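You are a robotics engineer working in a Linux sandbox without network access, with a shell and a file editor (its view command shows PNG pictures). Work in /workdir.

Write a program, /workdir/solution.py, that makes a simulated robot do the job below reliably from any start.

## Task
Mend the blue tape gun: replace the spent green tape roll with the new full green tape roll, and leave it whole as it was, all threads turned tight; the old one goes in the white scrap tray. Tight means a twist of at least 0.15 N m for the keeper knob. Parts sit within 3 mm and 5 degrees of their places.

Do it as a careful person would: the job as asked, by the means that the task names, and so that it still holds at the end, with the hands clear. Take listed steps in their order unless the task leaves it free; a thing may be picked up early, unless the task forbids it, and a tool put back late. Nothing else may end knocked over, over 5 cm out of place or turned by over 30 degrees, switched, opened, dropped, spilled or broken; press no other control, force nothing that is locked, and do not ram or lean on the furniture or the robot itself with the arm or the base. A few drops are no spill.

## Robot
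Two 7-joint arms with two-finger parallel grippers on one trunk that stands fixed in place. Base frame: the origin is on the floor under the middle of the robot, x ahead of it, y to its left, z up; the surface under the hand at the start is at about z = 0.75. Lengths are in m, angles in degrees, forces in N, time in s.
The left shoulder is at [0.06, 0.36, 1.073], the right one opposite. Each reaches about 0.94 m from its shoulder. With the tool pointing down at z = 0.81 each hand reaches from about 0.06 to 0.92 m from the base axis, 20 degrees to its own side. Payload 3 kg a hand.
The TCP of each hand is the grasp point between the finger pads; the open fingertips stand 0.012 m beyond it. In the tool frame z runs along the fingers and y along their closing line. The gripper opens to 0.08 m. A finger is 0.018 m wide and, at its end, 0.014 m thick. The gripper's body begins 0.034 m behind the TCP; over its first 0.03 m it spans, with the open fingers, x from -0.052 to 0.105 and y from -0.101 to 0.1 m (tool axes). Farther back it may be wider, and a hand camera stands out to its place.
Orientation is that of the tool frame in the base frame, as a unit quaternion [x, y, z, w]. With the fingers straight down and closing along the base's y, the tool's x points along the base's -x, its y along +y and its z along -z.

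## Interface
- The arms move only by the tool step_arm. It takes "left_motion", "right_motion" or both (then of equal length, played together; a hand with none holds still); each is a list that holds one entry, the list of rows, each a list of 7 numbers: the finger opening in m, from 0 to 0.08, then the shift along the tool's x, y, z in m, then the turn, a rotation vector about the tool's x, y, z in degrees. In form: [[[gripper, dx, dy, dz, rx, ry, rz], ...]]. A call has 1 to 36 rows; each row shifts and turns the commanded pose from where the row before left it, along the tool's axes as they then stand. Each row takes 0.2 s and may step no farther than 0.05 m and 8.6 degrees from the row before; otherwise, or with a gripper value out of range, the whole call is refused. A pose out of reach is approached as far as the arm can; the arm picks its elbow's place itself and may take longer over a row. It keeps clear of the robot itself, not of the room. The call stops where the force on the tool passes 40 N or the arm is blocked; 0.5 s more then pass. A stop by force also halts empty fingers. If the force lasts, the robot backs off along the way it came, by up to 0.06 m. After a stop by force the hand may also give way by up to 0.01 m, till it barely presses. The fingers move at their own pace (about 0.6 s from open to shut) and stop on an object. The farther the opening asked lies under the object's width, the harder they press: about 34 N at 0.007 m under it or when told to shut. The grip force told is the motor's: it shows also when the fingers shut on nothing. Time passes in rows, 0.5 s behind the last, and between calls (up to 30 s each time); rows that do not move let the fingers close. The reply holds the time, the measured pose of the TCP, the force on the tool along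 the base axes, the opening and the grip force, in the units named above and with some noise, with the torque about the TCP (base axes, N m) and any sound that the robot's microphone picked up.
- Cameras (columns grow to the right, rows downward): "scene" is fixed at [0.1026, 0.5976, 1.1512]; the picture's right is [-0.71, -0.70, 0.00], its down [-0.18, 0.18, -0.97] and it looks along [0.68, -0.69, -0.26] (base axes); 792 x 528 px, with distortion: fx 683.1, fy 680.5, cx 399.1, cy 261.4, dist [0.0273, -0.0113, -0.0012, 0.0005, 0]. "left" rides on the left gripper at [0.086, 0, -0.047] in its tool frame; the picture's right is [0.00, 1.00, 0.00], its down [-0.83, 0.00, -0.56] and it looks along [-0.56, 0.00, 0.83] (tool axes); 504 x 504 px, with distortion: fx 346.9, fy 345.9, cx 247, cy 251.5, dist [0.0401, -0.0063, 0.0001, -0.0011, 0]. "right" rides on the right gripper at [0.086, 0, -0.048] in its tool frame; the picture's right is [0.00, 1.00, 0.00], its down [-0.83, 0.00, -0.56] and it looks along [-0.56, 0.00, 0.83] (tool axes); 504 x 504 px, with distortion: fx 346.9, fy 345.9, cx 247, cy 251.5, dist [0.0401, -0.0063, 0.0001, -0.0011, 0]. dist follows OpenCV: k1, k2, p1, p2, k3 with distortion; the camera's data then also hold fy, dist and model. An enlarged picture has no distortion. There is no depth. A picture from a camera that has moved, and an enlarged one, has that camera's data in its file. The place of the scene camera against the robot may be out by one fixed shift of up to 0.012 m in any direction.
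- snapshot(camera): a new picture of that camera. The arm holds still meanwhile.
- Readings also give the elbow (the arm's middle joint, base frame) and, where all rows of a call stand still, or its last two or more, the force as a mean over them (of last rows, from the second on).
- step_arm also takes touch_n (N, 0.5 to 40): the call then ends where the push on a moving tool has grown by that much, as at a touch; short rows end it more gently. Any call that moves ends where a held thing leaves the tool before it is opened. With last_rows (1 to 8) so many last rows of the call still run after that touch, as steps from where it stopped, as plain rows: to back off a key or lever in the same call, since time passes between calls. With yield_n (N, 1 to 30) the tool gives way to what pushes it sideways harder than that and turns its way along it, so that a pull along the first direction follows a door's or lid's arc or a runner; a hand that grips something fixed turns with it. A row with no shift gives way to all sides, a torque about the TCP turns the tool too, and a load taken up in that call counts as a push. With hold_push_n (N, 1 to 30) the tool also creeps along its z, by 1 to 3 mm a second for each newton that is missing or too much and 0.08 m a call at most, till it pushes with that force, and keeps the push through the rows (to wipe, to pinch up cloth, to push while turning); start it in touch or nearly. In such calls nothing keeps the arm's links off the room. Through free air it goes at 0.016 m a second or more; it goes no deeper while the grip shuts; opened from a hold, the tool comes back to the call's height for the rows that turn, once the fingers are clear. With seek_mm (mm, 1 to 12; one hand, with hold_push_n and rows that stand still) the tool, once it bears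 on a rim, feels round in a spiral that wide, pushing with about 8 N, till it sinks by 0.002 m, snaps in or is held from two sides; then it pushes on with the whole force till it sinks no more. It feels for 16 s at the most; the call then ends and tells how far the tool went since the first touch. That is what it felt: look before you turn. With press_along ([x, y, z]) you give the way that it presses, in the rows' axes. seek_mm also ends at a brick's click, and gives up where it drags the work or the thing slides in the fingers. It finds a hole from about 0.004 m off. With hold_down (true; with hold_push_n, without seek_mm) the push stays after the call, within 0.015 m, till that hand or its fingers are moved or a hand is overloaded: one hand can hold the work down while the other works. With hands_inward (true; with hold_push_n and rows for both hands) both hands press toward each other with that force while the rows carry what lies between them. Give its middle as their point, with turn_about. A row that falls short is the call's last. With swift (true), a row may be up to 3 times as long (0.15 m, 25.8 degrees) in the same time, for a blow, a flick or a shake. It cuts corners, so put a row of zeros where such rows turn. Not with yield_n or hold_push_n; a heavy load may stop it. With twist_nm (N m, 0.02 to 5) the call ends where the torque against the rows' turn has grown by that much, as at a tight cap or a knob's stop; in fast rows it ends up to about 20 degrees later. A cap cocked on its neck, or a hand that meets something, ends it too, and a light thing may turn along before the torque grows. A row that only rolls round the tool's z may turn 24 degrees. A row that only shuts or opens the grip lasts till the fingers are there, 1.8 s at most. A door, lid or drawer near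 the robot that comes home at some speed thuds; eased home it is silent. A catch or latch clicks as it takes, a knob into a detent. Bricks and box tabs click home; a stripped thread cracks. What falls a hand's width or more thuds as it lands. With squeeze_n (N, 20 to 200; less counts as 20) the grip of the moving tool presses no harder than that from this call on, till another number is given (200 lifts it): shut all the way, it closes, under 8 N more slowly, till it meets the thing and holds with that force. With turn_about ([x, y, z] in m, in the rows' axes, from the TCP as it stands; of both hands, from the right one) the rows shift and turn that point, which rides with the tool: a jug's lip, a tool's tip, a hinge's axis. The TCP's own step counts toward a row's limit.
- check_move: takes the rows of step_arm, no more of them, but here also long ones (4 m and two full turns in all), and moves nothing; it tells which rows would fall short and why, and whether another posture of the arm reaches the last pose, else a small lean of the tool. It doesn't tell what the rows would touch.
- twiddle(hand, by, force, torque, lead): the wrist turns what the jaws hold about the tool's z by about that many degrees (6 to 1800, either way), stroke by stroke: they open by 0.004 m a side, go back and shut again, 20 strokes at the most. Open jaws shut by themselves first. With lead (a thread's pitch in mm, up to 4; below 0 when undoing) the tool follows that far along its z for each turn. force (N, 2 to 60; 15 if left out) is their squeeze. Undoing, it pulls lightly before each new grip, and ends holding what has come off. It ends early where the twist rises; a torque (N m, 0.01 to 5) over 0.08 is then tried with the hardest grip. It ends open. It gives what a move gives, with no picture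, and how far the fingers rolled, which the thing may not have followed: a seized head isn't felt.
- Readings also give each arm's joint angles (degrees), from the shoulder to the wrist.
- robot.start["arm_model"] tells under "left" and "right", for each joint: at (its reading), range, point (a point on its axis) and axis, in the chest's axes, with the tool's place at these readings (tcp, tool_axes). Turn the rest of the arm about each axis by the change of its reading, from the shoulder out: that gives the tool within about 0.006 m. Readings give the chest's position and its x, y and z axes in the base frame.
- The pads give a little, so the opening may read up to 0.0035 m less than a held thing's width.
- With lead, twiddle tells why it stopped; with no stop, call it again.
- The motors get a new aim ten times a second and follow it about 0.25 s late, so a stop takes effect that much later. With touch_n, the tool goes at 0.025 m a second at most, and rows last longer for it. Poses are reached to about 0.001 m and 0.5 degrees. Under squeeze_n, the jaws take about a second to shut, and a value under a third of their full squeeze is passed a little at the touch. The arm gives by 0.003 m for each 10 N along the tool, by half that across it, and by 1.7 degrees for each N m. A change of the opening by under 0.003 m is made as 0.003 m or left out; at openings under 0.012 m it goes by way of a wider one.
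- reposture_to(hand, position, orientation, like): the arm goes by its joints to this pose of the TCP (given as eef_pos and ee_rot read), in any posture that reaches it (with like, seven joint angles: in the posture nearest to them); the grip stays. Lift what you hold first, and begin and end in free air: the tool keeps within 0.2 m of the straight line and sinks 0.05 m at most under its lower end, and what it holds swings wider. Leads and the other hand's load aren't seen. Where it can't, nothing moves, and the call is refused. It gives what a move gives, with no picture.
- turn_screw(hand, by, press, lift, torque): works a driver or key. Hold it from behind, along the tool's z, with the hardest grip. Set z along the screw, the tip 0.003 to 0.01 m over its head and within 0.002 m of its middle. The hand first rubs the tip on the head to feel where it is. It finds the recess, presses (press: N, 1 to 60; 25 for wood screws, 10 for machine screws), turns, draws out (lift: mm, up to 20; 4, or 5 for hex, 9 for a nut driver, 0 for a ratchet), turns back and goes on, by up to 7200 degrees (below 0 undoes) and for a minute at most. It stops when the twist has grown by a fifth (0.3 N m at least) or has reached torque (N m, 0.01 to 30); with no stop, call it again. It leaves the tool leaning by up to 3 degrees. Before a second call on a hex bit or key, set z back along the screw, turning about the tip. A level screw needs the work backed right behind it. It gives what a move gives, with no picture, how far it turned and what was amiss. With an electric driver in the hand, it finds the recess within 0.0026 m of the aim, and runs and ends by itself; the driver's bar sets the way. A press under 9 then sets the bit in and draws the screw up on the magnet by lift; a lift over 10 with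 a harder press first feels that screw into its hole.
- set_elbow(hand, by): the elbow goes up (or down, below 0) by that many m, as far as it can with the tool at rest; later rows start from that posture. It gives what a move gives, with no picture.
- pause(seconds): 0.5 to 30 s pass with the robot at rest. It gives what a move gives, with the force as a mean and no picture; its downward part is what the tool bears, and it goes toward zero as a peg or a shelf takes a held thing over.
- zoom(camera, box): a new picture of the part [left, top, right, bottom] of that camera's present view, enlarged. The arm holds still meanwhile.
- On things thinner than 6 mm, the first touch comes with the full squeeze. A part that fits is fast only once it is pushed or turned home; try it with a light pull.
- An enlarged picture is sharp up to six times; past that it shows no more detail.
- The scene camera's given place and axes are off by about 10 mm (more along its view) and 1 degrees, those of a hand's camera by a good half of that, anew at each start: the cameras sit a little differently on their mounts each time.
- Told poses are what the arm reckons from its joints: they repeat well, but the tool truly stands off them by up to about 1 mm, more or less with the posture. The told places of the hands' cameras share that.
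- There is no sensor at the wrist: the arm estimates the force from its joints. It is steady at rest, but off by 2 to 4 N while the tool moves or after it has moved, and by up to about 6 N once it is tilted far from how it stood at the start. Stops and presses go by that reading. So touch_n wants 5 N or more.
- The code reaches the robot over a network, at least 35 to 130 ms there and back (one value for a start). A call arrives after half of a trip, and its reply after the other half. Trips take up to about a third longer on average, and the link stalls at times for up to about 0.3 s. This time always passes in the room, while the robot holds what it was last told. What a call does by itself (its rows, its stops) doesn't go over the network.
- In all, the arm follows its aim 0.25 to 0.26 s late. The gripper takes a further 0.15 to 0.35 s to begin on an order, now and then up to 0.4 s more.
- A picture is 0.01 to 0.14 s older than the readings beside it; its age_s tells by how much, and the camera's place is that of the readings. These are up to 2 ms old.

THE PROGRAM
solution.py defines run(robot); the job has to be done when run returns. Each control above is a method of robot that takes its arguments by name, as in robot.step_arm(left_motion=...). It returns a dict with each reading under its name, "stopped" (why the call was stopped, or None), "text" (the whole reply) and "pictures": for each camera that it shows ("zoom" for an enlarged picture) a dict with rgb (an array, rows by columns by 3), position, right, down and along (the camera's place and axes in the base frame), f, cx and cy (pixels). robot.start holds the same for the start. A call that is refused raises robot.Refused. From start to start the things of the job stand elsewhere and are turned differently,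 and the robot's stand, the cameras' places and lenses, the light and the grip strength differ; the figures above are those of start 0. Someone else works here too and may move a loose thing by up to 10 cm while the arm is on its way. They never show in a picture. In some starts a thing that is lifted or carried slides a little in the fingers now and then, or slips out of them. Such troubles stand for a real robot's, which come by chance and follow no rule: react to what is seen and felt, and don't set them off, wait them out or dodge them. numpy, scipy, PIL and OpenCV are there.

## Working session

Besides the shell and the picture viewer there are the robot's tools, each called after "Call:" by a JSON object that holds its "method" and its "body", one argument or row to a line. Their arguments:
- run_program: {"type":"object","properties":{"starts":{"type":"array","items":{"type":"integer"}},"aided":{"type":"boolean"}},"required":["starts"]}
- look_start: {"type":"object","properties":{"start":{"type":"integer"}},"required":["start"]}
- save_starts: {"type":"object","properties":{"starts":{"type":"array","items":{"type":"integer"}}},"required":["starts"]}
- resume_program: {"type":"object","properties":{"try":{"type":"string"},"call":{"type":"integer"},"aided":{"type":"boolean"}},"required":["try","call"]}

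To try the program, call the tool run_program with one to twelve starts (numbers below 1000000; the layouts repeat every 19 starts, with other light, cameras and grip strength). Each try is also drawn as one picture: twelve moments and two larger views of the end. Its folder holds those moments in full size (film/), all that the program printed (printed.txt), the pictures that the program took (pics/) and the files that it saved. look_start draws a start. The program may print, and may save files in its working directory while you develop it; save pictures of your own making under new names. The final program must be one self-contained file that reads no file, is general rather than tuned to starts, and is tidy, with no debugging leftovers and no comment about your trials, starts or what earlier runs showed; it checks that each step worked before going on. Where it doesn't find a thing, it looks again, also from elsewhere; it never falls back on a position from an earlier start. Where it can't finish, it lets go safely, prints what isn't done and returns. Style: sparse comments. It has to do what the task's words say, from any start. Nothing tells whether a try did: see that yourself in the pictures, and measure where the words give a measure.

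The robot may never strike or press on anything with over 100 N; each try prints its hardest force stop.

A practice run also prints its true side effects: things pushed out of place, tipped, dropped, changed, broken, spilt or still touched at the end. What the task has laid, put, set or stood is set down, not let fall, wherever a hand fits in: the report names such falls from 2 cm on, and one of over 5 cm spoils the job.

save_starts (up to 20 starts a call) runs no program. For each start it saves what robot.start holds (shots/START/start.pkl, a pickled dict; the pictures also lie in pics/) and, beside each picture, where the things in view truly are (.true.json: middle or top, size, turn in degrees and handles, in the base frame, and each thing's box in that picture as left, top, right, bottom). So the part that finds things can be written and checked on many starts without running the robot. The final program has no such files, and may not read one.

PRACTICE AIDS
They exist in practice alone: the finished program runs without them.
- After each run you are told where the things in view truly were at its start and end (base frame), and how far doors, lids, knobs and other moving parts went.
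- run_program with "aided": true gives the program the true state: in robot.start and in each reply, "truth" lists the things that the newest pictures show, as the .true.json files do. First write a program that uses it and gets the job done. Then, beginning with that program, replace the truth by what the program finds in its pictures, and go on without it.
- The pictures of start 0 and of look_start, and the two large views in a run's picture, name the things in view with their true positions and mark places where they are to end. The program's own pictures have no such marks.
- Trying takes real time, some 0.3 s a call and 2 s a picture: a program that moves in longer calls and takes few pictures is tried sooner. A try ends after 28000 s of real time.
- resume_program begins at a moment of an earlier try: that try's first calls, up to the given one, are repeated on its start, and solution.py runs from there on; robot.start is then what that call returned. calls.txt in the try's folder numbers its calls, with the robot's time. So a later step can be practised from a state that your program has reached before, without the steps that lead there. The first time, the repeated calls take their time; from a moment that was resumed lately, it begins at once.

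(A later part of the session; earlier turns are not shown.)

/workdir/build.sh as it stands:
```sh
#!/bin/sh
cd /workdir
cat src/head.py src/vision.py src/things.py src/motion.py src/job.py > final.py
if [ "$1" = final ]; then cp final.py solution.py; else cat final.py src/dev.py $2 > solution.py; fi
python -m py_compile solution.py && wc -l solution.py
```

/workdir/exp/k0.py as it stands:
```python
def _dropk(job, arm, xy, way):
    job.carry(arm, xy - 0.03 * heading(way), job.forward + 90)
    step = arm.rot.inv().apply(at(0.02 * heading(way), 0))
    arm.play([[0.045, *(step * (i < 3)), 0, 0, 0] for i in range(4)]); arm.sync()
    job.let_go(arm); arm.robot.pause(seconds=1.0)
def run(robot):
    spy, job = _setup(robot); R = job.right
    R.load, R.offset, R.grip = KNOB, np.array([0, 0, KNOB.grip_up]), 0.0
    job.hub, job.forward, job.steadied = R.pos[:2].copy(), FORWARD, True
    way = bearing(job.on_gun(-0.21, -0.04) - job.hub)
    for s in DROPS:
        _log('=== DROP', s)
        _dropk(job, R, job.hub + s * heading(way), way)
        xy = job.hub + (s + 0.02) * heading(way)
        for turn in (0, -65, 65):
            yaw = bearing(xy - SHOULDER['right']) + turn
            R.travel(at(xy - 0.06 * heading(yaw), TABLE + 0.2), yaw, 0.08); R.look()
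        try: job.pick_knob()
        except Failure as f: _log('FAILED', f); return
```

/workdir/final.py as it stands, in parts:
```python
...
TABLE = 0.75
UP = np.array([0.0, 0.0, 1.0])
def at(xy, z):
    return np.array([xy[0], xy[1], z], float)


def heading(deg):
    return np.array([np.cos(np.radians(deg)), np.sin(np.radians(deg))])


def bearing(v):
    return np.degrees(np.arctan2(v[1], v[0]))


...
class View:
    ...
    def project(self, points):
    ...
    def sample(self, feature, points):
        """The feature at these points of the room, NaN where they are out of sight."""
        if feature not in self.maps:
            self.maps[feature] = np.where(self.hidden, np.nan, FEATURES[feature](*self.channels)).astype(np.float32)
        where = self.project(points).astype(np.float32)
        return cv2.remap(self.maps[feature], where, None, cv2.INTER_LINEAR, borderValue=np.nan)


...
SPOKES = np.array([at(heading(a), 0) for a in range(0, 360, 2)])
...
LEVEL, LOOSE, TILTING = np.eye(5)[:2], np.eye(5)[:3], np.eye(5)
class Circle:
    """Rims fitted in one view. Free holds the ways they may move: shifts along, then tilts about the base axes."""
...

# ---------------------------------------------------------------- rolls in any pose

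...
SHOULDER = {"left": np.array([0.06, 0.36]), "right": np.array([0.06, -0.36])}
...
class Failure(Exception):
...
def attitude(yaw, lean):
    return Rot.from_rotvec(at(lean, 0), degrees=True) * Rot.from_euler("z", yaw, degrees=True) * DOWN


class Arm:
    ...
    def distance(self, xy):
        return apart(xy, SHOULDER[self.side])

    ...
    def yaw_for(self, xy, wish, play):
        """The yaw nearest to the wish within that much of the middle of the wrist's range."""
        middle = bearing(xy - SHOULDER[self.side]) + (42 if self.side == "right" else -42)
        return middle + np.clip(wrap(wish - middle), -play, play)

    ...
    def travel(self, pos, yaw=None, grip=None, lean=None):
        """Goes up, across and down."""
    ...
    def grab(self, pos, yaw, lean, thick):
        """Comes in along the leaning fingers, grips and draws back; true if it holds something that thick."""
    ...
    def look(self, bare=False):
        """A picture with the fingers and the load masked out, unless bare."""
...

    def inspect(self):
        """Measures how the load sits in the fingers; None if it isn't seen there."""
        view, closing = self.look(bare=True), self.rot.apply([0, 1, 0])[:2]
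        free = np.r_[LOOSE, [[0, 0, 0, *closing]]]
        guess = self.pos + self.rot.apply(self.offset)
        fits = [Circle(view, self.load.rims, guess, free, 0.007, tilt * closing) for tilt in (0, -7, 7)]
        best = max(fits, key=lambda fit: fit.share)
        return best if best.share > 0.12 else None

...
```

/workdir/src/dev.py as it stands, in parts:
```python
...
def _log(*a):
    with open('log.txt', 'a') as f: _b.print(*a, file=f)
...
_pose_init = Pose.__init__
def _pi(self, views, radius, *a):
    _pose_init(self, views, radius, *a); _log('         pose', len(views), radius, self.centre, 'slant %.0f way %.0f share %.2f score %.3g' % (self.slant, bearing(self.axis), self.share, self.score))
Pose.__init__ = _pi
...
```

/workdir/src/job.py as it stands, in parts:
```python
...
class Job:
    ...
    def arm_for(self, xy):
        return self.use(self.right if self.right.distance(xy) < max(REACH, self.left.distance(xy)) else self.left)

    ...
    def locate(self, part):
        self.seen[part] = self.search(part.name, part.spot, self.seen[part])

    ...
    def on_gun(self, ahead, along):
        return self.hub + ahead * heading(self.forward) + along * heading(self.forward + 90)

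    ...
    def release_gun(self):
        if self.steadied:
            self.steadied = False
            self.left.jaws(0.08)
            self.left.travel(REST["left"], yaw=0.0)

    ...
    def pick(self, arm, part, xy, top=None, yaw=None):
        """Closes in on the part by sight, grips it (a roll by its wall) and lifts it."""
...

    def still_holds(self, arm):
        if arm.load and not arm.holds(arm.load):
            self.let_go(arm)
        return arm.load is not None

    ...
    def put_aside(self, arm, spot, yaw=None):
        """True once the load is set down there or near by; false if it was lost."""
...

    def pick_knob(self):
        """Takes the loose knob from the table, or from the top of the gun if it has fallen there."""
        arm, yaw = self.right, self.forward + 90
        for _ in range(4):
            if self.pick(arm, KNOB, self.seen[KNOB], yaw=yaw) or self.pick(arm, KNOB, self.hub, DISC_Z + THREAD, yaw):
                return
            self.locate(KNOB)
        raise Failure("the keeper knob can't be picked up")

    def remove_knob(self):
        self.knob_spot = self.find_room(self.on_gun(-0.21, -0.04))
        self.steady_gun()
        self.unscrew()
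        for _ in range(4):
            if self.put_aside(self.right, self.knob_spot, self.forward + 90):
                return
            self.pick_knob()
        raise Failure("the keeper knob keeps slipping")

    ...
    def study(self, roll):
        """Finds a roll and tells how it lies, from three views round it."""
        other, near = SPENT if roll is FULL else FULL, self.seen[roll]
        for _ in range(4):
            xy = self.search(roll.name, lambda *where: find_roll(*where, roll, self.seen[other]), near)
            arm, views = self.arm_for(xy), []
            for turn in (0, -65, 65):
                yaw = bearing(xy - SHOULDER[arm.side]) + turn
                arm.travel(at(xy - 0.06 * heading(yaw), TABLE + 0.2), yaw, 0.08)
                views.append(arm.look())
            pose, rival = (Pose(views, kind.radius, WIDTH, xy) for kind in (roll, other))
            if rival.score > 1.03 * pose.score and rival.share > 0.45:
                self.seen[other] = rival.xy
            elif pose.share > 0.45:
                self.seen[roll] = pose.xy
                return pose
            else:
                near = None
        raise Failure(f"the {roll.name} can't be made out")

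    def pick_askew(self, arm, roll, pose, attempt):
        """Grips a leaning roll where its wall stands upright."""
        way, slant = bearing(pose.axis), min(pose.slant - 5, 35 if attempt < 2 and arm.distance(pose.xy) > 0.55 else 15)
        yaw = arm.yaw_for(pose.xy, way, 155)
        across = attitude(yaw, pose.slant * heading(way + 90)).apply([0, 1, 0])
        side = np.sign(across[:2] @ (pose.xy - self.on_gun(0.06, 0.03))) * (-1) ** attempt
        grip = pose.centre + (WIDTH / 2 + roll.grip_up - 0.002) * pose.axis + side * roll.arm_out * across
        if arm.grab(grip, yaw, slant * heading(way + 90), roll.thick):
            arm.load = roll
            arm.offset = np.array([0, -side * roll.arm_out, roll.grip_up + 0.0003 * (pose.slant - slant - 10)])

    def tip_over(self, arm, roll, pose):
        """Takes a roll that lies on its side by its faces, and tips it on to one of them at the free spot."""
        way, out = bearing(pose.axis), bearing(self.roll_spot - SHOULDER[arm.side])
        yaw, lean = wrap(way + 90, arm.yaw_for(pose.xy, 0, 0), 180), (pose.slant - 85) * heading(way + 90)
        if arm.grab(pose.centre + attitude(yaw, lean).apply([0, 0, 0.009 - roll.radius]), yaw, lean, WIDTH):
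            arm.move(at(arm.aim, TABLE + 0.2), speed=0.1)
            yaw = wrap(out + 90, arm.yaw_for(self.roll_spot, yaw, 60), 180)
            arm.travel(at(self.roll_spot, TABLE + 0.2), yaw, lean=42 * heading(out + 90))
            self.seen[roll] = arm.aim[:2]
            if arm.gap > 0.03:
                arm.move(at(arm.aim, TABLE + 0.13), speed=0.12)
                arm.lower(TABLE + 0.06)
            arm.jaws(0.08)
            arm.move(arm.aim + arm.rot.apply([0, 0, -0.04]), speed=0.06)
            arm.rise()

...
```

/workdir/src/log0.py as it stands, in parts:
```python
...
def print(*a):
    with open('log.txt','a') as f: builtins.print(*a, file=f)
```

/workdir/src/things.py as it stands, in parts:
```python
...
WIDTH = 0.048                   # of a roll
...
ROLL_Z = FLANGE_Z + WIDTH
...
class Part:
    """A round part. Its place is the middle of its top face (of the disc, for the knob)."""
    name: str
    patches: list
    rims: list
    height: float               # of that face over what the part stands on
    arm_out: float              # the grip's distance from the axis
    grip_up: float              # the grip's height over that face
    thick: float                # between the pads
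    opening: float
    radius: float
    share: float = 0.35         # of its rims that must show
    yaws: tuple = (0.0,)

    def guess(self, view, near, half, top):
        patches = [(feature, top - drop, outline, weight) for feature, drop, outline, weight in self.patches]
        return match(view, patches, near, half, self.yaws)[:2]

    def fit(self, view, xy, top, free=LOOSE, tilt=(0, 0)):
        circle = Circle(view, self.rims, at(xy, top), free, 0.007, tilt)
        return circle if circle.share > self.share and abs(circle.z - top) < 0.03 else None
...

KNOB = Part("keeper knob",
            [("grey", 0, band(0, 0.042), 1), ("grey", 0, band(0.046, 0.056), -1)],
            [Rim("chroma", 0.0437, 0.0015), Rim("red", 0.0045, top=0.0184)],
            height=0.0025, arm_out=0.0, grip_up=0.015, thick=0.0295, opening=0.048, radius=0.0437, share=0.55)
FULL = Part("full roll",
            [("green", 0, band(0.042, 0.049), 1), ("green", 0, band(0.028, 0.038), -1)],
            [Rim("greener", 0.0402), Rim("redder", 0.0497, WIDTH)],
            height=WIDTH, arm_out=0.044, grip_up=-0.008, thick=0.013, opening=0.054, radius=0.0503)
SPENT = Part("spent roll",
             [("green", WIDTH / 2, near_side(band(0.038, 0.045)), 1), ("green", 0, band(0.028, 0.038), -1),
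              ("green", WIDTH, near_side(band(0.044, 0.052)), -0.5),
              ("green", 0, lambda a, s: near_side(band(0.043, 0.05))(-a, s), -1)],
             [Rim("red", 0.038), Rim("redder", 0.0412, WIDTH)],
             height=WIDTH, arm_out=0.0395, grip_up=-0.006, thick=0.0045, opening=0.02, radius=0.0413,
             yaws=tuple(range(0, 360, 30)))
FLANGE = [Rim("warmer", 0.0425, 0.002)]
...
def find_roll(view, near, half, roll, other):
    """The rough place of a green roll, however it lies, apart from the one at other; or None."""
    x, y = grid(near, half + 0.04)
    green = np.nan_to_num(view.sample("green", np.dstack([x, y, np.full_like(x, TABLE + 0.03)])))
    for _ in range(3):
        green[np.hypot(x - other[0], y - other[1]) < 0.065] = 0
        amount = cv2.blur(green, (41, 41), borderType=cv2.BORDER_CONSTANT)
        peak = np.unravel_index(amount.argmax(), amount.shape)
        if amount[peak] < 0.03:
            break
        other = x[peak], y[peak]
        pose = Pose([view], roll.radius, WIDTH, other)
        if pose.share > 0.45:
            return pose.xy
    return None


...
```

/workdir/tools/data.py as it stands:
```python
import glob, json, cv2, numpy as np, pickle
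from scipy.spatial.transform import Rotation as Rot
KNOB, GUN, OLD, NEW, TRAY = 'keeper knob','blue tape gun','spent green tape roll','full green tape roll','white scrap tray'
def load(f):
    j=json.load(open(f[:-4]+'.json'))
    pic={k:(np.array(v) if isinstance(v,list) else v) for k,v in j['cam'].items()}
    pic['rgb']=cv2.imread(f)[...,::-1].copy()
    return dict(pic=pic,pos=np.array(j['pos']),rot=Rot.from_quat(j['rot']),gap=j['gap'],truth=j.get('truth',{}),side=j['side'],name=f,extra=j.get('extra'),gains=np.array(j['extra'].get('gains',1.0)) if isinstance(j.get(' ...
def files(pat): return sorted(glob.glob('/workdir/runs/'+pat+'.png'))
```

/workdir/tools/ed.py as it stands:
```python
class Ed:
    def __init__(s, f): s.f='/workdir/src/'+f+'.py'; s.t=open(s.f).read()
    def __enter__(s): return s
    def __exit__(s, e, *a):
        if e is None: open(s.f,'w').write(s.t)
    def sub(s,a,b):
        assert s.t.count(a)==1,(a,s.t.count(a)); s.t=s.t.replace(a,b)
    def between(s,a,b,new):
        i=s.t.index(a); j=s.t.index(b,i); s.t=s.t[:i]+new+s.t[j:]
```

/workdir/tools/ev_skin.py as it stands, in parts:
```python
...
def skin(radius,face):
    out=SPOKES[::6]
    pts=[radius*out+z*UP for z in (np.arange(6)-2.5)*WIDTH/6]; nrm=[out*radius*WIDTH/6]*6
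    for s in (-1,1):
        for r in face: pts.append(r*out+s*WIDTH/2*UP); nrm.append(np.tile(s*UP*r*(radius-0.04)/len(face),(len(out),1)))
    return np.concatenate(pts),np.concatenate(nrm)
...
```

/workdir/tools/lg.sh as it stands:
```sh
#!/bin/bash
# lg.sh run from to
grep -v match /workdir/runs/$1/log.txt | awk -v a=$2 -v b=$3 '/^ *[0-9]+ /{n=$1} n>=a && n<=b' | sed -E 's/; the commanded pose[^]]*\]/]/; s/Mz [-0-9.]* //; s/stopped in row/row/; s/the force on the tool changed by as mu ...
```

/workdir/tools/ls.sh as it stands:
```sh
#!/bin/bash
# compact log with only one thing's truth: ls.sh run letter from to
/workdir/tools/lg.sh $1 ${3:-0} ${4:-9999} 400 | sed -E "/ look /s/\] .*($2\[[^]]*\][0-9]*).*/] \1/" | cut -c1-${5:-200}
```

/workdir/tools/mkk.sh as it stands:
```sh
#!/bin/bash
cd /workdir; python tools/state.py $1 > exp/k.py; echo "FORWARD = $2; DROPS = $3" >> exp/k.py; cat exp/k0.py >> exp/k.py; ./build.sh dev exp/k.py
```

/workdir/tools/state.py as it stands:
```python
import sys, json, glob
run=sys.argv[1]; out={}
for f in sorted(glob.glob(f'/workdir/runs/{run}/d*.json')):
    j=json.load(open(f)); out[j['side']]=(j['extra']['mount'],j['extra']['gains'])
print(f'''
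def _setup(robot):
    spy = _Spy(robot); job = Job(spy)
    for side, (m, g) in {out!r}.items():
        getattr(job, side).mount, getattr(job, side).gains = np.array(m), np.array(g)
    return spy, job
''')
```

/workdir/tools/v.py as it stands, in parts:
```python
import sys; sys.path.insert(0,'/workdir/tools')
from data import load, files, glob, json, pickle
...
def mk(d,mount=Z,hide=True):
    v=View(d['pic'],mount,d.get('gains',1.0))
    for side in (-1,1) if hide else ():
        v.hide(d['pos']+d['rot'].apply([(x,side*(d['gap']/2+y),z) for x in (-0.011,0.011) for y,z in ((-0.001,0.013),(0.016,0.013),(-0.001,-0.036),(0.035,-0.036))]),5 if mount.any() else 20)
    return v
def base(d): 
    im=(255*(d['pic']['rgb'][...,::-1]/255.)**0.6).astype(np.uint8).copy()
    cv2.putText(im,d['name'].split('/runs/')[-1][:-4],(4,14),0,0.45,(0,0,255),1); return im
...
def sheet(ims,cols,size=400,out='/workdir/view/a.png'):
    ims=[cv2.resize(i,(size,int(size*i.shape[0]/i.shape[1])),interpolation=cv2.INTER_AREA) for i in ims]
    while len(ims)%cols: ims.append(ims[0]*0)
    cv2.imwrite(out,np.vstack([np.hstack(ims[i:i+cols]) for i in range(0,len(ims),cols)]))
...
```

View /workdir/view/a.png

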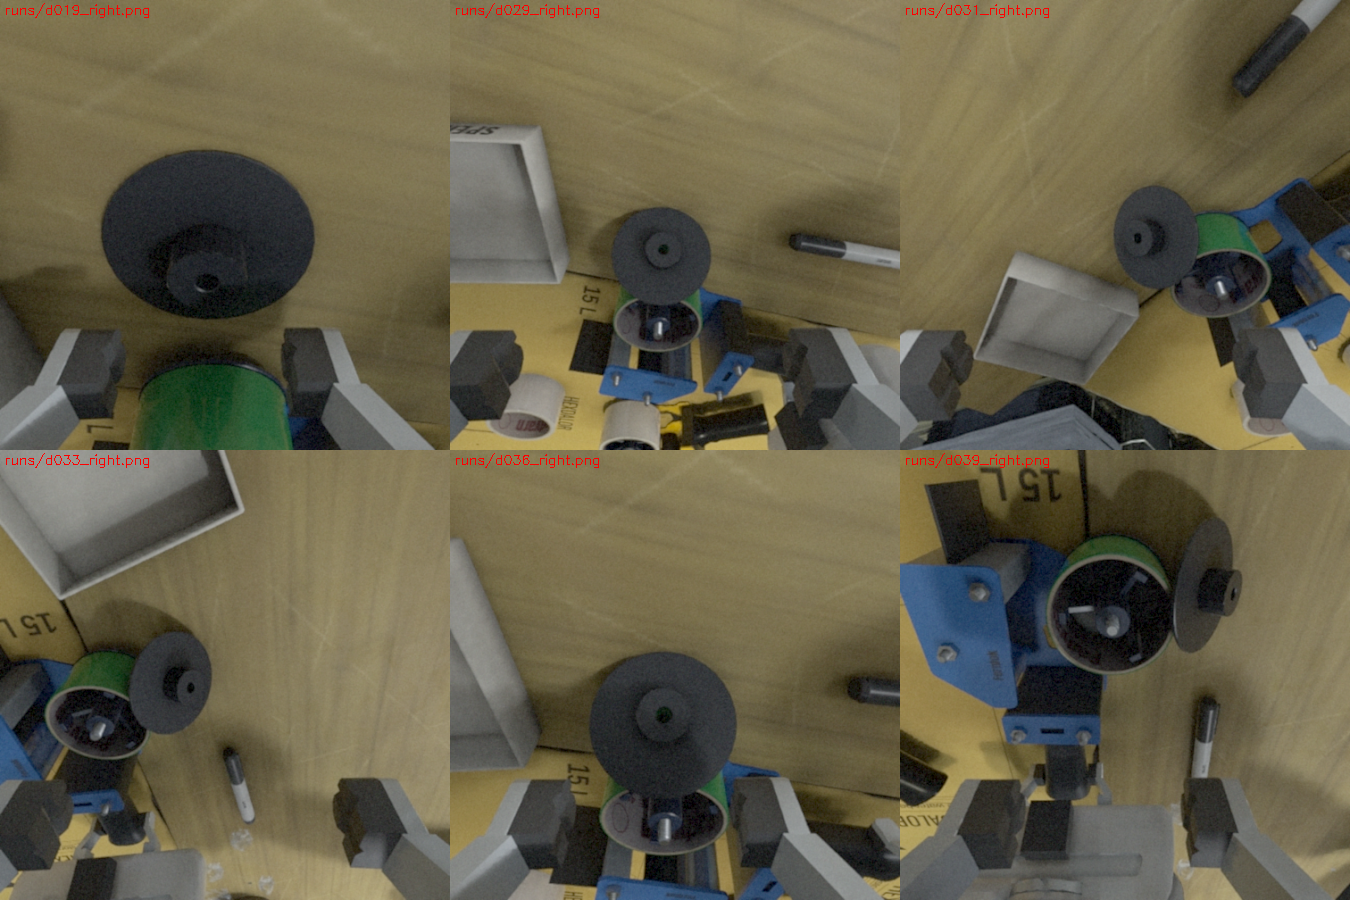

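```bash
cd /workdir && cat > /tmp/e8.py <<'E'
import sys; sys.path.insert(0,'/workdir/tools')
from ed import Ed
with Ed('vision') as e:
    i=e.t.index('# ---------------------------------------------------------------- rolls in any pose')
    e.t=e.t[:i]+'''# ---------------------------------------------------------------- round things in any pose

class Skin:
    """Rings of (radius, height, width facing out, width facing up) that show a feature, and halo rings that don't."""

    def __init__(self, feature, level, rings, halo=()):
        out, both = SPOKES[::6], [*rings, *halo]
        self.feature, self.level = feature, level
        self.points = np.concatenate([r * out + z * UP for r, z, _, _ in both])
        self.normals = np.concatenate([r * (wall * out + face * UP) for r, _, wall, face in both])
        self.sign = np.repeat([1] * len(rings) + [-1] * len(halo), len(out))

    def rate(self, views, centres, axes):
        """For each pose a score, and the share of the skin that looks as it should."""
        turns = Rot.from_rotvec(np.cross(UP, axes) / np.sinc(np.arccos(axes[:, 2:].clip(0, 1)) / np.pi)).inv().as_matrix()
        points, normals = centres[:, None] + self.points @ turns, self.normals @ turns
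        score = fits = area = 0
        for view in views:
            ray, value = view.origin - points, view.sample(self.feature, points)
            shown = np.sum(normals * ray, -1).clip(0) / np.sum(ray * ray, -1) ** 1.5 * np.isfinite(value)
            excess = np.nan_to_num(value - self.level) * self.sign
            score, fits, area = score + np.sum(shown * excess, 1), fits + np.sum(shown * (excess > 0), 1), area + shown.sum(1)
        sunk = (TABLE - 0.004 - points[:, self.sign > 0, 2].min(1)).clip(0)
        return score - 20 * sunk * area, fits / (area + 1e-9)


class Pose:
    """The centre and axis that lay a skin best over all the views, by a random search that narrows."""

    def __init__(self, views, skin, near):
        random = np.random.default_rng(0)
        centres = at(near, TABLE + 0.045) + random.uniform(-1, 1, (3000, 3)) * (0.055, 0.055, 0.045)
        axes = random.normal(size=centres.shape)
        for spread in np.geomspace(0.01, 0.0007, 12):
            axes *= np.copysign(1, axes[:, 2:]) / np.linalg.norm(axes, axis=1, keepdims=True)
            scores, shares = skin.rate(views, centres, axes)
            parents = np.repeat(np.argsort(-scores)[:30], 15)
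            self.centre, self.axis, self.score, self.share = (v[parents[0]] for v in (centres, axes, scores, shares))
            steps = random.normal(size=(len(parents), 6)) * spread
            steps[::15] = 0
            centres, axes = centres[parents] + steps[:, :3], axes[parents] + steps[:, 3:] / 0.035
        self.xy, self.slant = self.centre[:2], np.degrees(np.arccos(min(self.axis[2], 1)))
'''
with Ed('things') as e:
    e.sub("    radius: float\n","    radius: float\n    skin: Skin\n")
    e.sub('''KNOB = Part(''','''def roll_skin(radius):
    faces = [((radius + 0.04) / 2, end * WIDTH / 2, 0, end * (radius - 0.04)) for end in (-1, 1)]
    return Skin("green", 0.25, [(radius, z * WIDTH / 12, WIDTH / 6, 0) for z in range(-5, 6, 2)] + faces)


KNOB_SKIN = Skin("grey", 0.5, [(r, 0, 0, 0.009) for r in (0.02, 0.03, 0.037, 0.0415)] + [(0.0148, 0.01, 0.018, 0), (0.01, 0.018, 0, 0.01)],
                 [(0.046, 0, 0, 0.009), (0.05, 0, 0, 0.009)])
KNOB = Part(''')
    e.sub("radius=0.0437, share","radius=0.0437, skin=KNOB_SKIN, share")
    e.sub("radius=0.0503)","radius=0.0503, skin=roll_skin(0.0503))")
    e.sub("radius=0.0413,\n             yaws","radius=0.0413,\n             skin=roll_skin(0.0413), yaws")
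    e.sub("Pose([view], roll.radius, WIDTH, other)","Pose([view], roll.skin, other)")
with Ed('job') as e:
    e.sub("Pose(views, kind.radius, WIDTH, xy)","Pose(views, kind.skin, xy)")
with Ed('dev') as e:
    e.sub("def _pi(self, views, radius, *a):\n    _pose_init(self, views, radius, *a); _log('         pose', len(views), radius,","def _pi(self, views, skin, *a):\n    _pose_init(self, views, skin, *a); _log('         pose', len(views), [p.radius for p in (KNOB, FULL, SPENT) if p.skin is skin][0],")
E
python /tmp/e8.py; cat > tools/ev_knob.py <<'E'
exec(open('/workdir/tools/v.py').read())
import time
def tilt_to(a): return Rot.align_vectors([a],[UP])[0]
ims=[]
for run,ns,off in eval(sys.argv[1]):
    ds=[load(f'/workdir/runs/{run}/d{n:03d}_right.png') for n in ns]
    for hide in (0,1):
        vs=[mk(d,np.array(d['extra']['mount'])) for d in ds]
        t=ds[0]['truth'][K_]; t0=time.time(); hub=np.array(ds[0]['truth'][O_]['centre'])
        if hide:
            for v in vs: v.hide(at(hub,ROLL_Z)+0.04*SPOKES,1)
        p=Pose(vs,KNOB.skin,np.array(t['centre'][:2])+off)
        print(run,ns,hide,(p.centre+0.008*p.axis-t['centre'])*1e3,'slant %.0f'%p.slant,t['tilt'],'way %.0f share %.2f score %.3f'%(bearing(p.axis),p.share,p.score),'%.1f s'%(time.time()-t0))
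        if hide: continue
        for d,v in zip(ds,vs):
            im=base(d); cv2.polylines(im,[v.project(p.centre+tilt_to(p.axis).apply(r*SPOKES+z*UP)).astype(np.int32) for r,z in ((0.0437,0),(0.0148,0.018))],True,(0,255,255),1); ims.append(im)
sheet(ims,6,280)
E
python tools/ev_knob.py "[('026_start45',(29,31,33),(-0.03,0)),('026_start45',(29,31,33),(0.03,0)),('026_start45',(6,8,10),(0.02,0)),('026_start45',(6,8,10),(0.1,0.02))]"
```

```text
026_start45 (29, 31, 33) 0 [-0.74 -0.99  1.48] slant 50 51 way -170 share 0.93 score 0.991 0.6 s
026_start45 (29, 31, 33) 1 [ 0.53 -1.15  0.49] slant 48 51 way -171 share 1.00 score 1.013 0.5 s
026_start45 (29, 31, 33) 0 [ 0.13 -1.05  1.14] slant 49 51 way -170 share 0.93 score 0.989 0.5 s
026_start45 (29, 31, 33) 1 [ 0.48 -1.02  0.71] slant 48 51 way -170 share 1.00 score 1.015 0.5 s
026_start45 (6, 8, 10) 0 [-0.78 -0.79 -0.44] slant 2 0 way -165 share 1.00 score 1.017 0.5 s
026_start45 (6, 8, 10) 1 [-0.78 -0.79 -0.44] slant 2 0 way -165 share 1.00 score 1.017 0.5 s
026_start45 (6, 8, 10) 0 [103.    21.88  70.73] slant 24 0 way -156 share 0.85 score 0.526 0.5 s
026_start45 (6, 8, 10) 1 [102.62  21.91  70.31] slant 26 0 way -158 share 0.77 score 0.230 0.5 s
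```

View /workdir/view/a.png

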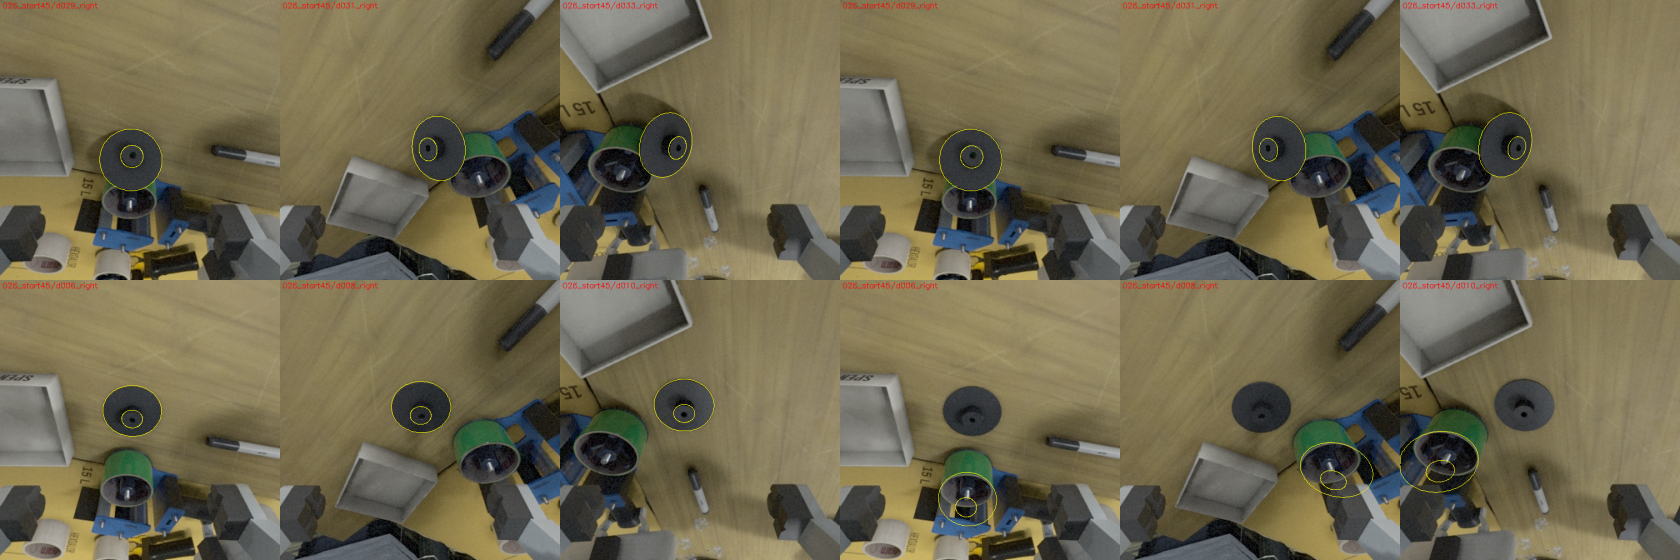

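```bash
cd /workdir && cat > /tmp/e9.py <<'E'
import sys; sys.path.insert(0,'/workdir/tools')
from ed import Ed
with Ed('vision') as e:
    e.sub("def __init__(self, views, skin, near):","def __init__(self, views, skin, near, half=0.055):")
    e.sub("random.uniform(-1, 1, (3000, 3)) * (0.055, 0.055, 0.045)","random.uniform(-1, 1, (round(1e6 * half ** 2), 3)) * (half, half, 0.045)")
with Ed('things') as e:
    e.between("KNOB_SKIN =","KNOB = Part(",'''KNOB_SKIN = Skin("grey", 0.5,
                 [(0.0148, 0.011, 0.018, 0), (0.01, 0.019, 0, 0.01)] + [(r, 0, 0, 0.009) for r in (0.02, 0.03, 0.037, 0.0415)],
                 [(r, 0, 0, 0.009) for r in (0.046, 0.05)])
''')
with Ed('job') as e:
    i=e.t.index("    def pick_askew("); j=e.t.index("    def tip_over("); e.t=e.t[:i]+e.t[j:]
    e.sub("    def still_holds(",'''    def pick_askew(self, arm, part, pose, attempt):
        """Grips a leaning part at sides that stand upright, with the hand leaning as far as it well can."""
        most = 35 if attempt % 4 < 2 else 15
        way, slant = bearing(pose.axis), min(pose.slant - 4, most, 200 * max(arm.distance(pose.xy) - 0.36, 0.06))
        yaw = arm.yaw_for(pose.xy, way, 155)
        across = attitude(yaw, pose.slant * heading(way + 90)).apply([0, 1, 0])
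        side = np.sign(across[:2] @ (pose.xy - self.on_gun(0.06, 0.03))) * (-1) ** attempt
        grip = pose.centre + (part.height / 2 + part.grip_up - 0.002) * pose.axis + side * part.arm_out * across
        if arm.grab(grip, yaw, slant * heading(way + 90), part.thick):
            arm.load = part
            arm.offset = np.array([0, -side * part.arm_out, part.grip_up + 0.0004 * (pose.slant - slant - 10)])

    def still_holds(''')
    e.between("            arm, views = self.arm_for(xy), []","            pose, rival","            views = self.arm_for(xy).look_round(xy)\n")
    e.between("    def pick_knob(self):","    def remove_knob(",'''    def lay_knob_flat(self, attempt):
        """Looks round where the knob was lost and, if it leans on something there, lays it on the table."""
        arm = self.right
        self.release_gun()
        views = arm.look_round(self.seen[KNOB])
        pose = Pose(views, KNOB.skin, self.seen[KNOB], 0.1)
        tilt = pose.slant * heading(bearing(pose.axis) + 90)
        if np.mean([Circle(view, KNOB.rims, pose.centre, TILTING, 0.004, tilt).share for view in views]) < 0.5:
            return self.locate(KNOB)
        self.seen[KNOB] = pose.xy
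        if pose.centre[2] > TABLE + 0.006:
            self.pick_askew(arm, KNOB, pose, attempt)
            self.put_aside(arm, self.knob_spot)

    def pick_knob(self):
        for attempt in range(6):
            if self.pick(self.right, KNOB, self.seen[KNOB], yaw=self.forward + 90):
                return
            self.lay_knob_flat(attempt)
        raise Failure("the keeper knob can't be picked up")

''')
with Ed('motion') as e:
    e.sub("    def inspect(self):",'''    def look_round(self, xy):
        views = []
        for turn in (0, -65, 65):
            yaw = bearing(xy - SHOULDER[self.side]) + turn
            self.travel(at(xy - 0.06 * heading(yaw), TABLE + 0.2), yaw, 0.08)
            views.append(self.look())
        return views

    def inspect(self):''')
E
python /tmp/e9.py
python - <<'E'
t=open('/workdir/exp/k0.py').read()
i=t.index("        xy = job.hub + (s"); j=t.index("        try: job.pick_knob()")
t=t[:i]+t[j:]
t=t.replace("    way = bearing","    job.knob_spot = job.on_gun(-0.21, -0.04)\n    way = bearing")
open('/workdir/exp/k0.py','w').write(t)
E
tools/mkk.sh 016_start45 1 "(0.08, 0.015, 0.03, 0.07, 0.09, 0.06, 0.045)"
```

```text
1220 solution.py
```

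Call:
{"method": "resume_program", "body": {
  "try": "016_start45",
  "call": 46,
  "aided": true
}}

```text
start 45: the program ran to its end; ended at 549 s after 180 calls; force stops 0; side effects: rg knob is still touched; picture: runs/027_start45/film.png
truly, at the start (base frame, m): blue tape gun middle [0.655, -0.132, 0.792], turned -89.0 degrees; full green tape roll middle [0.762, 0.247, 0.774], turned 145.0 degrees; keeper knob middle [0.618, -0.2, 0.822], turned -89.0 degrees; spent green tape roll middle [0.618, -0.2, 0.787], turned -89.0 degrees; white scrap tray top [0.566, -0.391, 0.754], turned -75.0 degrees; white scrap tray middle [0.566, -0.391, 0.767], turned -75.0 degrees; ball of used tape middle [0.528, 0.085, 0.762], turned 10.0 degrees; marker pen middle [0.515, -0.03, 0.759], turned -86.0 degrees; ball of used tape middle [0.502, 0.235, 0.762], turned -90.0 degrees; ball of used tape middle [0.582, 0.175, 0.762], turned -40.0 degrees; empty tape core middle [0.538, 0.34, 0.774], turned -50.0 degrees
truly, at the end (base frame, m): blue tape gun middle [0.654, -0.136, 0.792], turned -89.0 degrees; full green tape roll middle [0.762, 0.247, 0.774], turned 145.0 degrees; keeper knob middle [0.404, -0.249, 0.879], turned 55.0 degrees; spent green tape roll middle [0.619, -0.204, 0.788], turned -88.0 degrees; white scrap tray top [0.566, -0.391, 0.754], turned -75.0 degrees; white scrap tray middle [0.566, -0.391, 0.767], turned -75.0 degrees; marker pen middle [0.515, -0.03, 0.759], turned -86.0 degrees; empty tape core middle [0.538, 0.34, 0.774], turned -50.0 degrees; ball of used tape middle [0.502, 0.235, 0.762], turned -90.0 degrees; half used brown tape roll middle [0.547, 0.595, 0.774], turned -90.0 degrees; ball of used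 tape middle [0.582, 0.175, 0.762], turned -40.0 degrees; ball of used tape middle [0.528, 0.085, 0.762], turned 10.0 degrees
truly, parts that move: tape turns from 0 (shut) to 75 (open) degrees: 0 at the start, 0 to 0 on the way, 0 at the end; tape gun brake nut turns from 0 (shut) to 180 (open) degrees: 0 at the start, 0 to 0 on the way, 0 at the end; tape gun hub turns from 0 (shut) to 360 (open) degrees: -0 at the start, -0 to -0 on the way, -0 at the end; tape gun guide turns from 0 (shut) to 45 (open) degrees: -0 at the start, -0 to -0 on the way, -0 at the end; tape turns from 0 (shut) to 75 (open) degrees: 0 at the start, 0 to 0 on the way, 0 at the end; tape turns from 0 (shut) to 75 (open) degrees: 0 at the start, 0 to 0 on the way, 0 at the end; tape turns from 0 (shut) to 75 (open) degrees: 0 at the start, 0 to 0 on the way, 0 at the end; tape turns from 0 (shut) to 75 (open) degrees: 0 at the start, 0 to 0 on the way, 0 at the end
```

```bash
cd /workdir && ls && cat build.sh && wc -l src/*.py && tools/ls.sh 027_start45 K 0 400 200 | head -80
```

```text
__pycache__
build.sh
exp
final.py
pics
runs
shots
solution.py
src
start0
tools
view
#!/bin/sh
cd /workdir
cat src/head.py src/vision.py src/things.py src/motion.py src/job.py > final.py
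if [ "$1" = final ]; then cp final.py solution.py; else cat final.py src/dev.py $2 > solution.py; fi
python -m py_compile solution.py && wc -l solution.py
  101 src/aided0.py
   79 src/data1.py
   57 src/dev.py
   34 src/head.py
  520 src/job.py
    3 src/log0.py
  183 src/motion.py
   90 src/motion0.py
  155 src/things.py
  247 src/vision.py
 1469 total
=== DROP 0.08
 1 r step t=239.9 [ 0.5652 -0.2146 0.8852] F [2. 2.8 0.1] gap 0.0294 22.0 J-17,16,32,132,-14,36,-65 [carry]
 2 r step t=241.3 [ 0.5058 -0.2266 0.8847] F [0. 2.3 0.7] gap 0.0454 0.1 J-19,6,35,144,-7,31,-70 []
 3 r step t=242.5 [ 0.5059 -0.2265 0.8846] F [0. 2.2 0.7] gap 0.0454 0.1 J-19,6,35,144,-7,31,-70 [let_go]
 4 r paus t=244.1 [ 0.5059 -0.2265 0.8846] F [0. 2.3 0.8] gap 0.0454 0.1 J-19,6,35,144,-7,31,-70 {'seconds': 1.0} []
 5 r step t=247.3 [ 0.5055 -0.2262 0.8773] F [-0.9 1.1 1.3] gap 0.0483 0.0 J-10,7,26,144,-6,30,10 [pick]
 6 look right [pick] K[.529 -.225 .76]0
 circle chroma [ 0.5288 -0.2254 0.7524] share 0.98 slant 0.0
 7 r step t=248.4 [ 0.5054 -0.2262 0.8848] F [-1.6 1. -1.6] gap 0.0483 0.0 J-10,6,27,144,-5,31,9 [pick]
 8 r step t=249.2 [ 0.529 -0.2256 0.8845] F [-1.5 1.7 2.3] gap 0.0483 0.0 J-10,9,26,140,-8,32,8 [pick]
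 9 r step t=250.0 [ 0.5286 -0.2261 0.8776] F [-0.9 2.2 2.1] gap 0.0483 0.0 J-10,10,25,140,-9,31,8 [pick]
 10 look right [pick] K[.529 -.225 .76]0
 circle chroma [ 0.5285 -0.2251 0.7524] share 1.00 slant 0.0
 11 r step t=251.3 [ 0.5285 -0.2247 0.8082] F [ 0. -0.9 1.9] gap 0.0483 0.0 J-8,21,21,138,-20,23,16 [pick]
 12 look right [pick] K[.529 -.225 .76]0
 circle chroma [ 0.5287 -0.2253 0.7524] share 0.85 slant 0.0
 13 r step t=252.3 [ 0.5288 -0.2256 0.8077] F [ 0. -0.7 1.6] gap 0.0483 0.0 J-8,21,21,138,-20,23,16 [pick]
 14 r step t=254.5 [ 0.529 -0.2256 0.7669] F [1.2 0.9 3.5] gap 0.0483 0.0 J-4,28,16,137,-25,18,20 {'touch_n': 6} [pick]
 15 r step t=256.1 [ 0.5288 -0.2252 0.7669] F [1.1 1.2 3.2] gap 0.0291 21.7 J-4,28,16,137,-25,18,20 [pick]
 16 r step t=258.5 [ 0.5285 -0.2254 0.8848] F [-0.1 0.8 -1.9] gap 0.0291 22.2 J-12,9,27,140,-8,32,8 [pick]
=== DROP 0.015
 17 r step t=261.7 [ 0.6282 -0.2018 0.8848] F [-0.6 -0.1 1.1] gap 0.0291 21.5 J-19,27,35,118,-23,42,-60 [carry]
 18 r step t=263.1 [ 0.5694 -0.2136 0.8843] F [1.5 0.9 1.7] gap 0.0451 0.1 J-23,18,38,131,-19,36,-61 []
 19 r step t=264.4 [ 0.5697 -0.2135 0.8844] F [1.7 0.9 1.8] gap 0.0451 0.0 J-23,18,38,131,-19,36,-61 [let_go]
 20 r paus t=266.0 [ 0.5697 -0.2135 0.8844] F [1.6 0.9 1.7] gap 0.0451 0.0 J-23,18,38,131,-19,36,-61 {'seconds': 1.0} []
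 21 r step t=267.3 [ 0.5698 -0.2135 0.8783] F [-0.8 -0.2 1.5] gap 0.0482 0.1 J-23,19,38,131,-19,36,-62 [pick]
 22 look right [pick] K[.544 -.222 .79]51
 circle chroma [ 0.5441 -0.2164 0.7602] share 0.17 slant 0.0
 circle chroma [ 0.5386 -0.2129 0.7481] share 0.16 slant 9.8
 circle chroma [ 0.5368 -0.2165 0.7499] share 0.20 slant 16.4
 circle chroma [ 0.5498 -0.2134 0.747 ] share 0.26 slant 7.6
 circle chroma [ 0.5475 -0.215 0.7575] share 0.17 slant 13.7
 circle chroma [ 0.5451 -0.2158 0.7553] share 0.20 slant 7.2
 circle chroma [ 0.5447 -0.2151 0.7572] share 0.19 slant 6.4
 23 l step t=269.8 [ 0.6602 -0.0226 0.7892] F [ 0.1 -1.3 2.5] gap 0.0795 0.0 J29,48,3,91,12,36,-68 [lay_knob_flat/release_gun]
 24 l step t=271.6 [ 0.6596 -0.0222 0.8846] F [ 0.9 -0.3 0.5] gap 0.0795 0.0 J28,38,3,93,11,44,-66 [lay_knob_flat/release_gun]
 25 l step t=275.2 [0.4795 0.3798 1.0502] F [ 0.7 -1.1 -0.1] gap 0.0795 0.0 J14,-22,-16,144,-7,57,3 [lay_knob_flat/release_gun]
 26 r step t=276.0 [ 0.5694 -0.2139 0.8854] F [-1.4 0.9 -1.3] gap 0.0482 0.0 J-23,18,39,131,-18,37,-62 [lay_knob_flat]
 27 r step t=279.0 [ 0.5125 -0.2302 0.9503] F [ 1.5 0.7 -1.6] gap 0.08 0.1 J-20,-3,36,142,3,41,-3 [lay_knob_flat]
 28 look right [lay_knob_flat] K[.544 -.222 .79]51
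 29 r step t=281.9 [ 0.5302 -0.1686 0.9505] F [-1.4 -0.7 1.2] gap 0.08 0.1 J-16,4,38,134,-3,43,73 [lay_knob_flat]
 30 look right [lay_knob_flat] K[.544 -.222 .79]51
 31 r step t=286.4 [ 0.5605 -0.2734 0.9504] F [0.2 2.1 1.7] gap 0.08 0.1 J-25,4,34,134,-3,43,-70 [lay_knob_flat]
 32 look right [lay_knob_flat] K[.544 -.222 .79]51
 pose 3 0.0437 [ 0.5507 -0.2208 0.785 ] slant 48 way -166 share 0.93 score 1.06
 circle chroma [ 0.549 -0.2212 0.785 ] share 0.94 slant 50.3
 circle chroma [ 0.5497 -0.2215 0.7841] share 0.83 slant 50.4
 circle chroma [ 0.5494 -0.2211 0.7842] share 0.79 slant 50.3
 33 r step t=293.0 [ 0.5166 -0.2299 0.8852] F [-2. 2.5 3.2] gap 0.0579 0.0 J-1,11,7,137,-129,-4,-60 [lay_knob_flat/pick_askew]
 34 r step t=293.9 [ 0.5163 -0.2296 0.8387] F [-1.8 0.3 1.7] gap 0.0579 0.0 J-12,19,20,135,-142,2,-48 [lay_knob_flat/pick_askew]
 35 r step t=296.4 [ 0.5402 -0.2236 0.7955] F [-0.5 -0.1 5.4] gap 0.0579 0.2 J-12,28,20,129,-143,6,-49 {'touch_n': 6} [lay_knob_flat/pick_askew]
 36 r step t=298.0 [ 0.5402 -0.2242 0.7952] F [-0.1 1.2 3.3] gap 0.0286 21.9 J-12,28,20,129,-143,6,-48 [lay_knob_flat/pick_askew]
 37 r step t=300.6 [ 0.5164 -0.23 0.8384] F [ 1.3 1.4 -1. ] gap 0.0286 22.2 J-12,19,20,135,-142,2,-48 {'touch_n': 12} [lay_knob_flat/pick_askew]
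 38 r step t=301.6 [ 0.5169 -0.2305 0.8851] F [-1.5 2.3 1.3] gap 0.0286 21.7 J-2,11,8,137,-128,-4,-61 [lay_knob_flat/pick_askew]
 39 r step t=304.4 [ 0.4051 -0.249 0.8858] F [-1.9 1.2 -0.4] gap 0.0286 21.7 J2,-10,17,163,7,27,-177 [lay_knob_flat/put_aside/carry]
 40 r step t=306.4 [ 0.4043 -0.2488 0.8013] F [0.9 0.9 3.6] gap 0.0286 21.8 J2,9,13,162,-11,10,-165 [lay_knob_flat/put_aside/set_down]
 41 r step t=308.8 [ 0.4048 -0.2488 0.7673] F [0.2 0.6 3.2] gap 0.0286 22.6 J8,17,5,160,-19,4,-159 {'touch_n': 5} ["row 6 (right hand): touch] [lay_knob_flat/put_aside/set_down]
 42 r step t=310.8 [ 0.4048 -0.2487 0.7673] F [-0.3 0.5 2. ] gap 0.0458 0.1 J8,17,5,160,-19,4,-159 [lay_knob_flat/put_aside/set_down/let_go]
 43 r step t=312.7 [ 0.4046 -0.2489 0.8848] F [-0.3 0.9 -0.2] gap 0.0458 0.1 J-1,-10,21,163,8,27,-178 [lay_knob_flat/put_aside/set_down/let_go]
 44 r step t=316.3 [ 0.405 -0.249 0.877] F [0.5 1.7 1.5] gap 0.0486 0.0 J-12,-9,32,163,12,26,-82 [pick]
 45 look right [pick] K[.405 -.249 .76]0
 circle chroma [ 0.4048 -0.2498 0.7532] share 0.92 slant 0.0
 46 r step t=317.5 [ 0.4043 -0.2492 0.8072] F [-1.5 0.8 1.6] gap 0.0486 0.1 J-14,8,27,162,-18,12,-60 [pick]
 47 look right [pick] K[.405 -.249 .76]0
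 circle chroma [ 0.4046 -0.2492 0.7527] share 1.00 slant 0.0
 48 r step t=318.5 [ 0.4045 -0.2496 0.807 ] F [-1.5 0.8 1.6] gap 0.0486 0.1 J-14,8,27,162,-18,12,-61 [pick]
 49 r step t=320.8 [ 0.4044 -0.2492 0.7669] F [1.1 0.4 2. ] gap 0.0486 0.0 J-4,18,13,158,-37,6,-46 {'touch_n': 6} [pick]
 50 r step t=322.6 [ 0.4043 -0.2494 0.7666] F [ 1.2 -0.1 0.4] gap 0.0293 22.1 J-3,18,12,158,-38,6,-45 [pick]
 51 r step t=324.9 [ 0.4041 -0.2485 0.8846] F [0. 0.6 1.5] gap 0.0293 22.0 J-16,-12,38,163,15,28,-84 [pick]
=== DROP 0.03
 52 r step t=327.6 [ 0.614 -0.2042 0.8839] F [-2.6 1.3 -0.5] gap 0.0293 22.4 J-18,24,34,121,-21,40,-61 [carry]
 53 r step t=329.0 [ 0.5551 -0.2174 0.884 ] F [-0.2 0.7 1.7] gap 0.0453 0.0 J-22,15,37,134,-16,35,-63 []
 54 r step t=330.2 [ 0.5551 -0.2172 0.8839] F [-0.3 0.7 1.9] gap 0.0453 0.1 J-22,15,37,134,-16,35,-63 [let_go]
 55 r paus t=331.8 [ 0.5551 -0.2172 0.8839] F [-0.2 0.7 1.8] gap 0.0453 0.0 J-22,15,37,134,-16,35,-63 {'seconds': 1.0} []
 56 r step t=335.0 [ 0.5552 -0.2172 0.8781] F [ 0.4 -0.8 0.8] gap 0.0483 0.0 J-9,14,24,134,-10,34,11 [pick]
 57 look right [pick] K[.549 -.215 .791]56
 circle chroma [ 0.5686 -0.2084 0.7639] share 0.19 slant 0.0
 circle chroma [ 0.5678 -0.2076 0.7746] share 0.43 slant 21.6
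 circle chroma [ 0.5597 -0.2125 0.7952] share 0.41 slant 31.0
 circle chroma [ 0.5589 -0.2138 0.7981] share 0.39 slant 32.8
```

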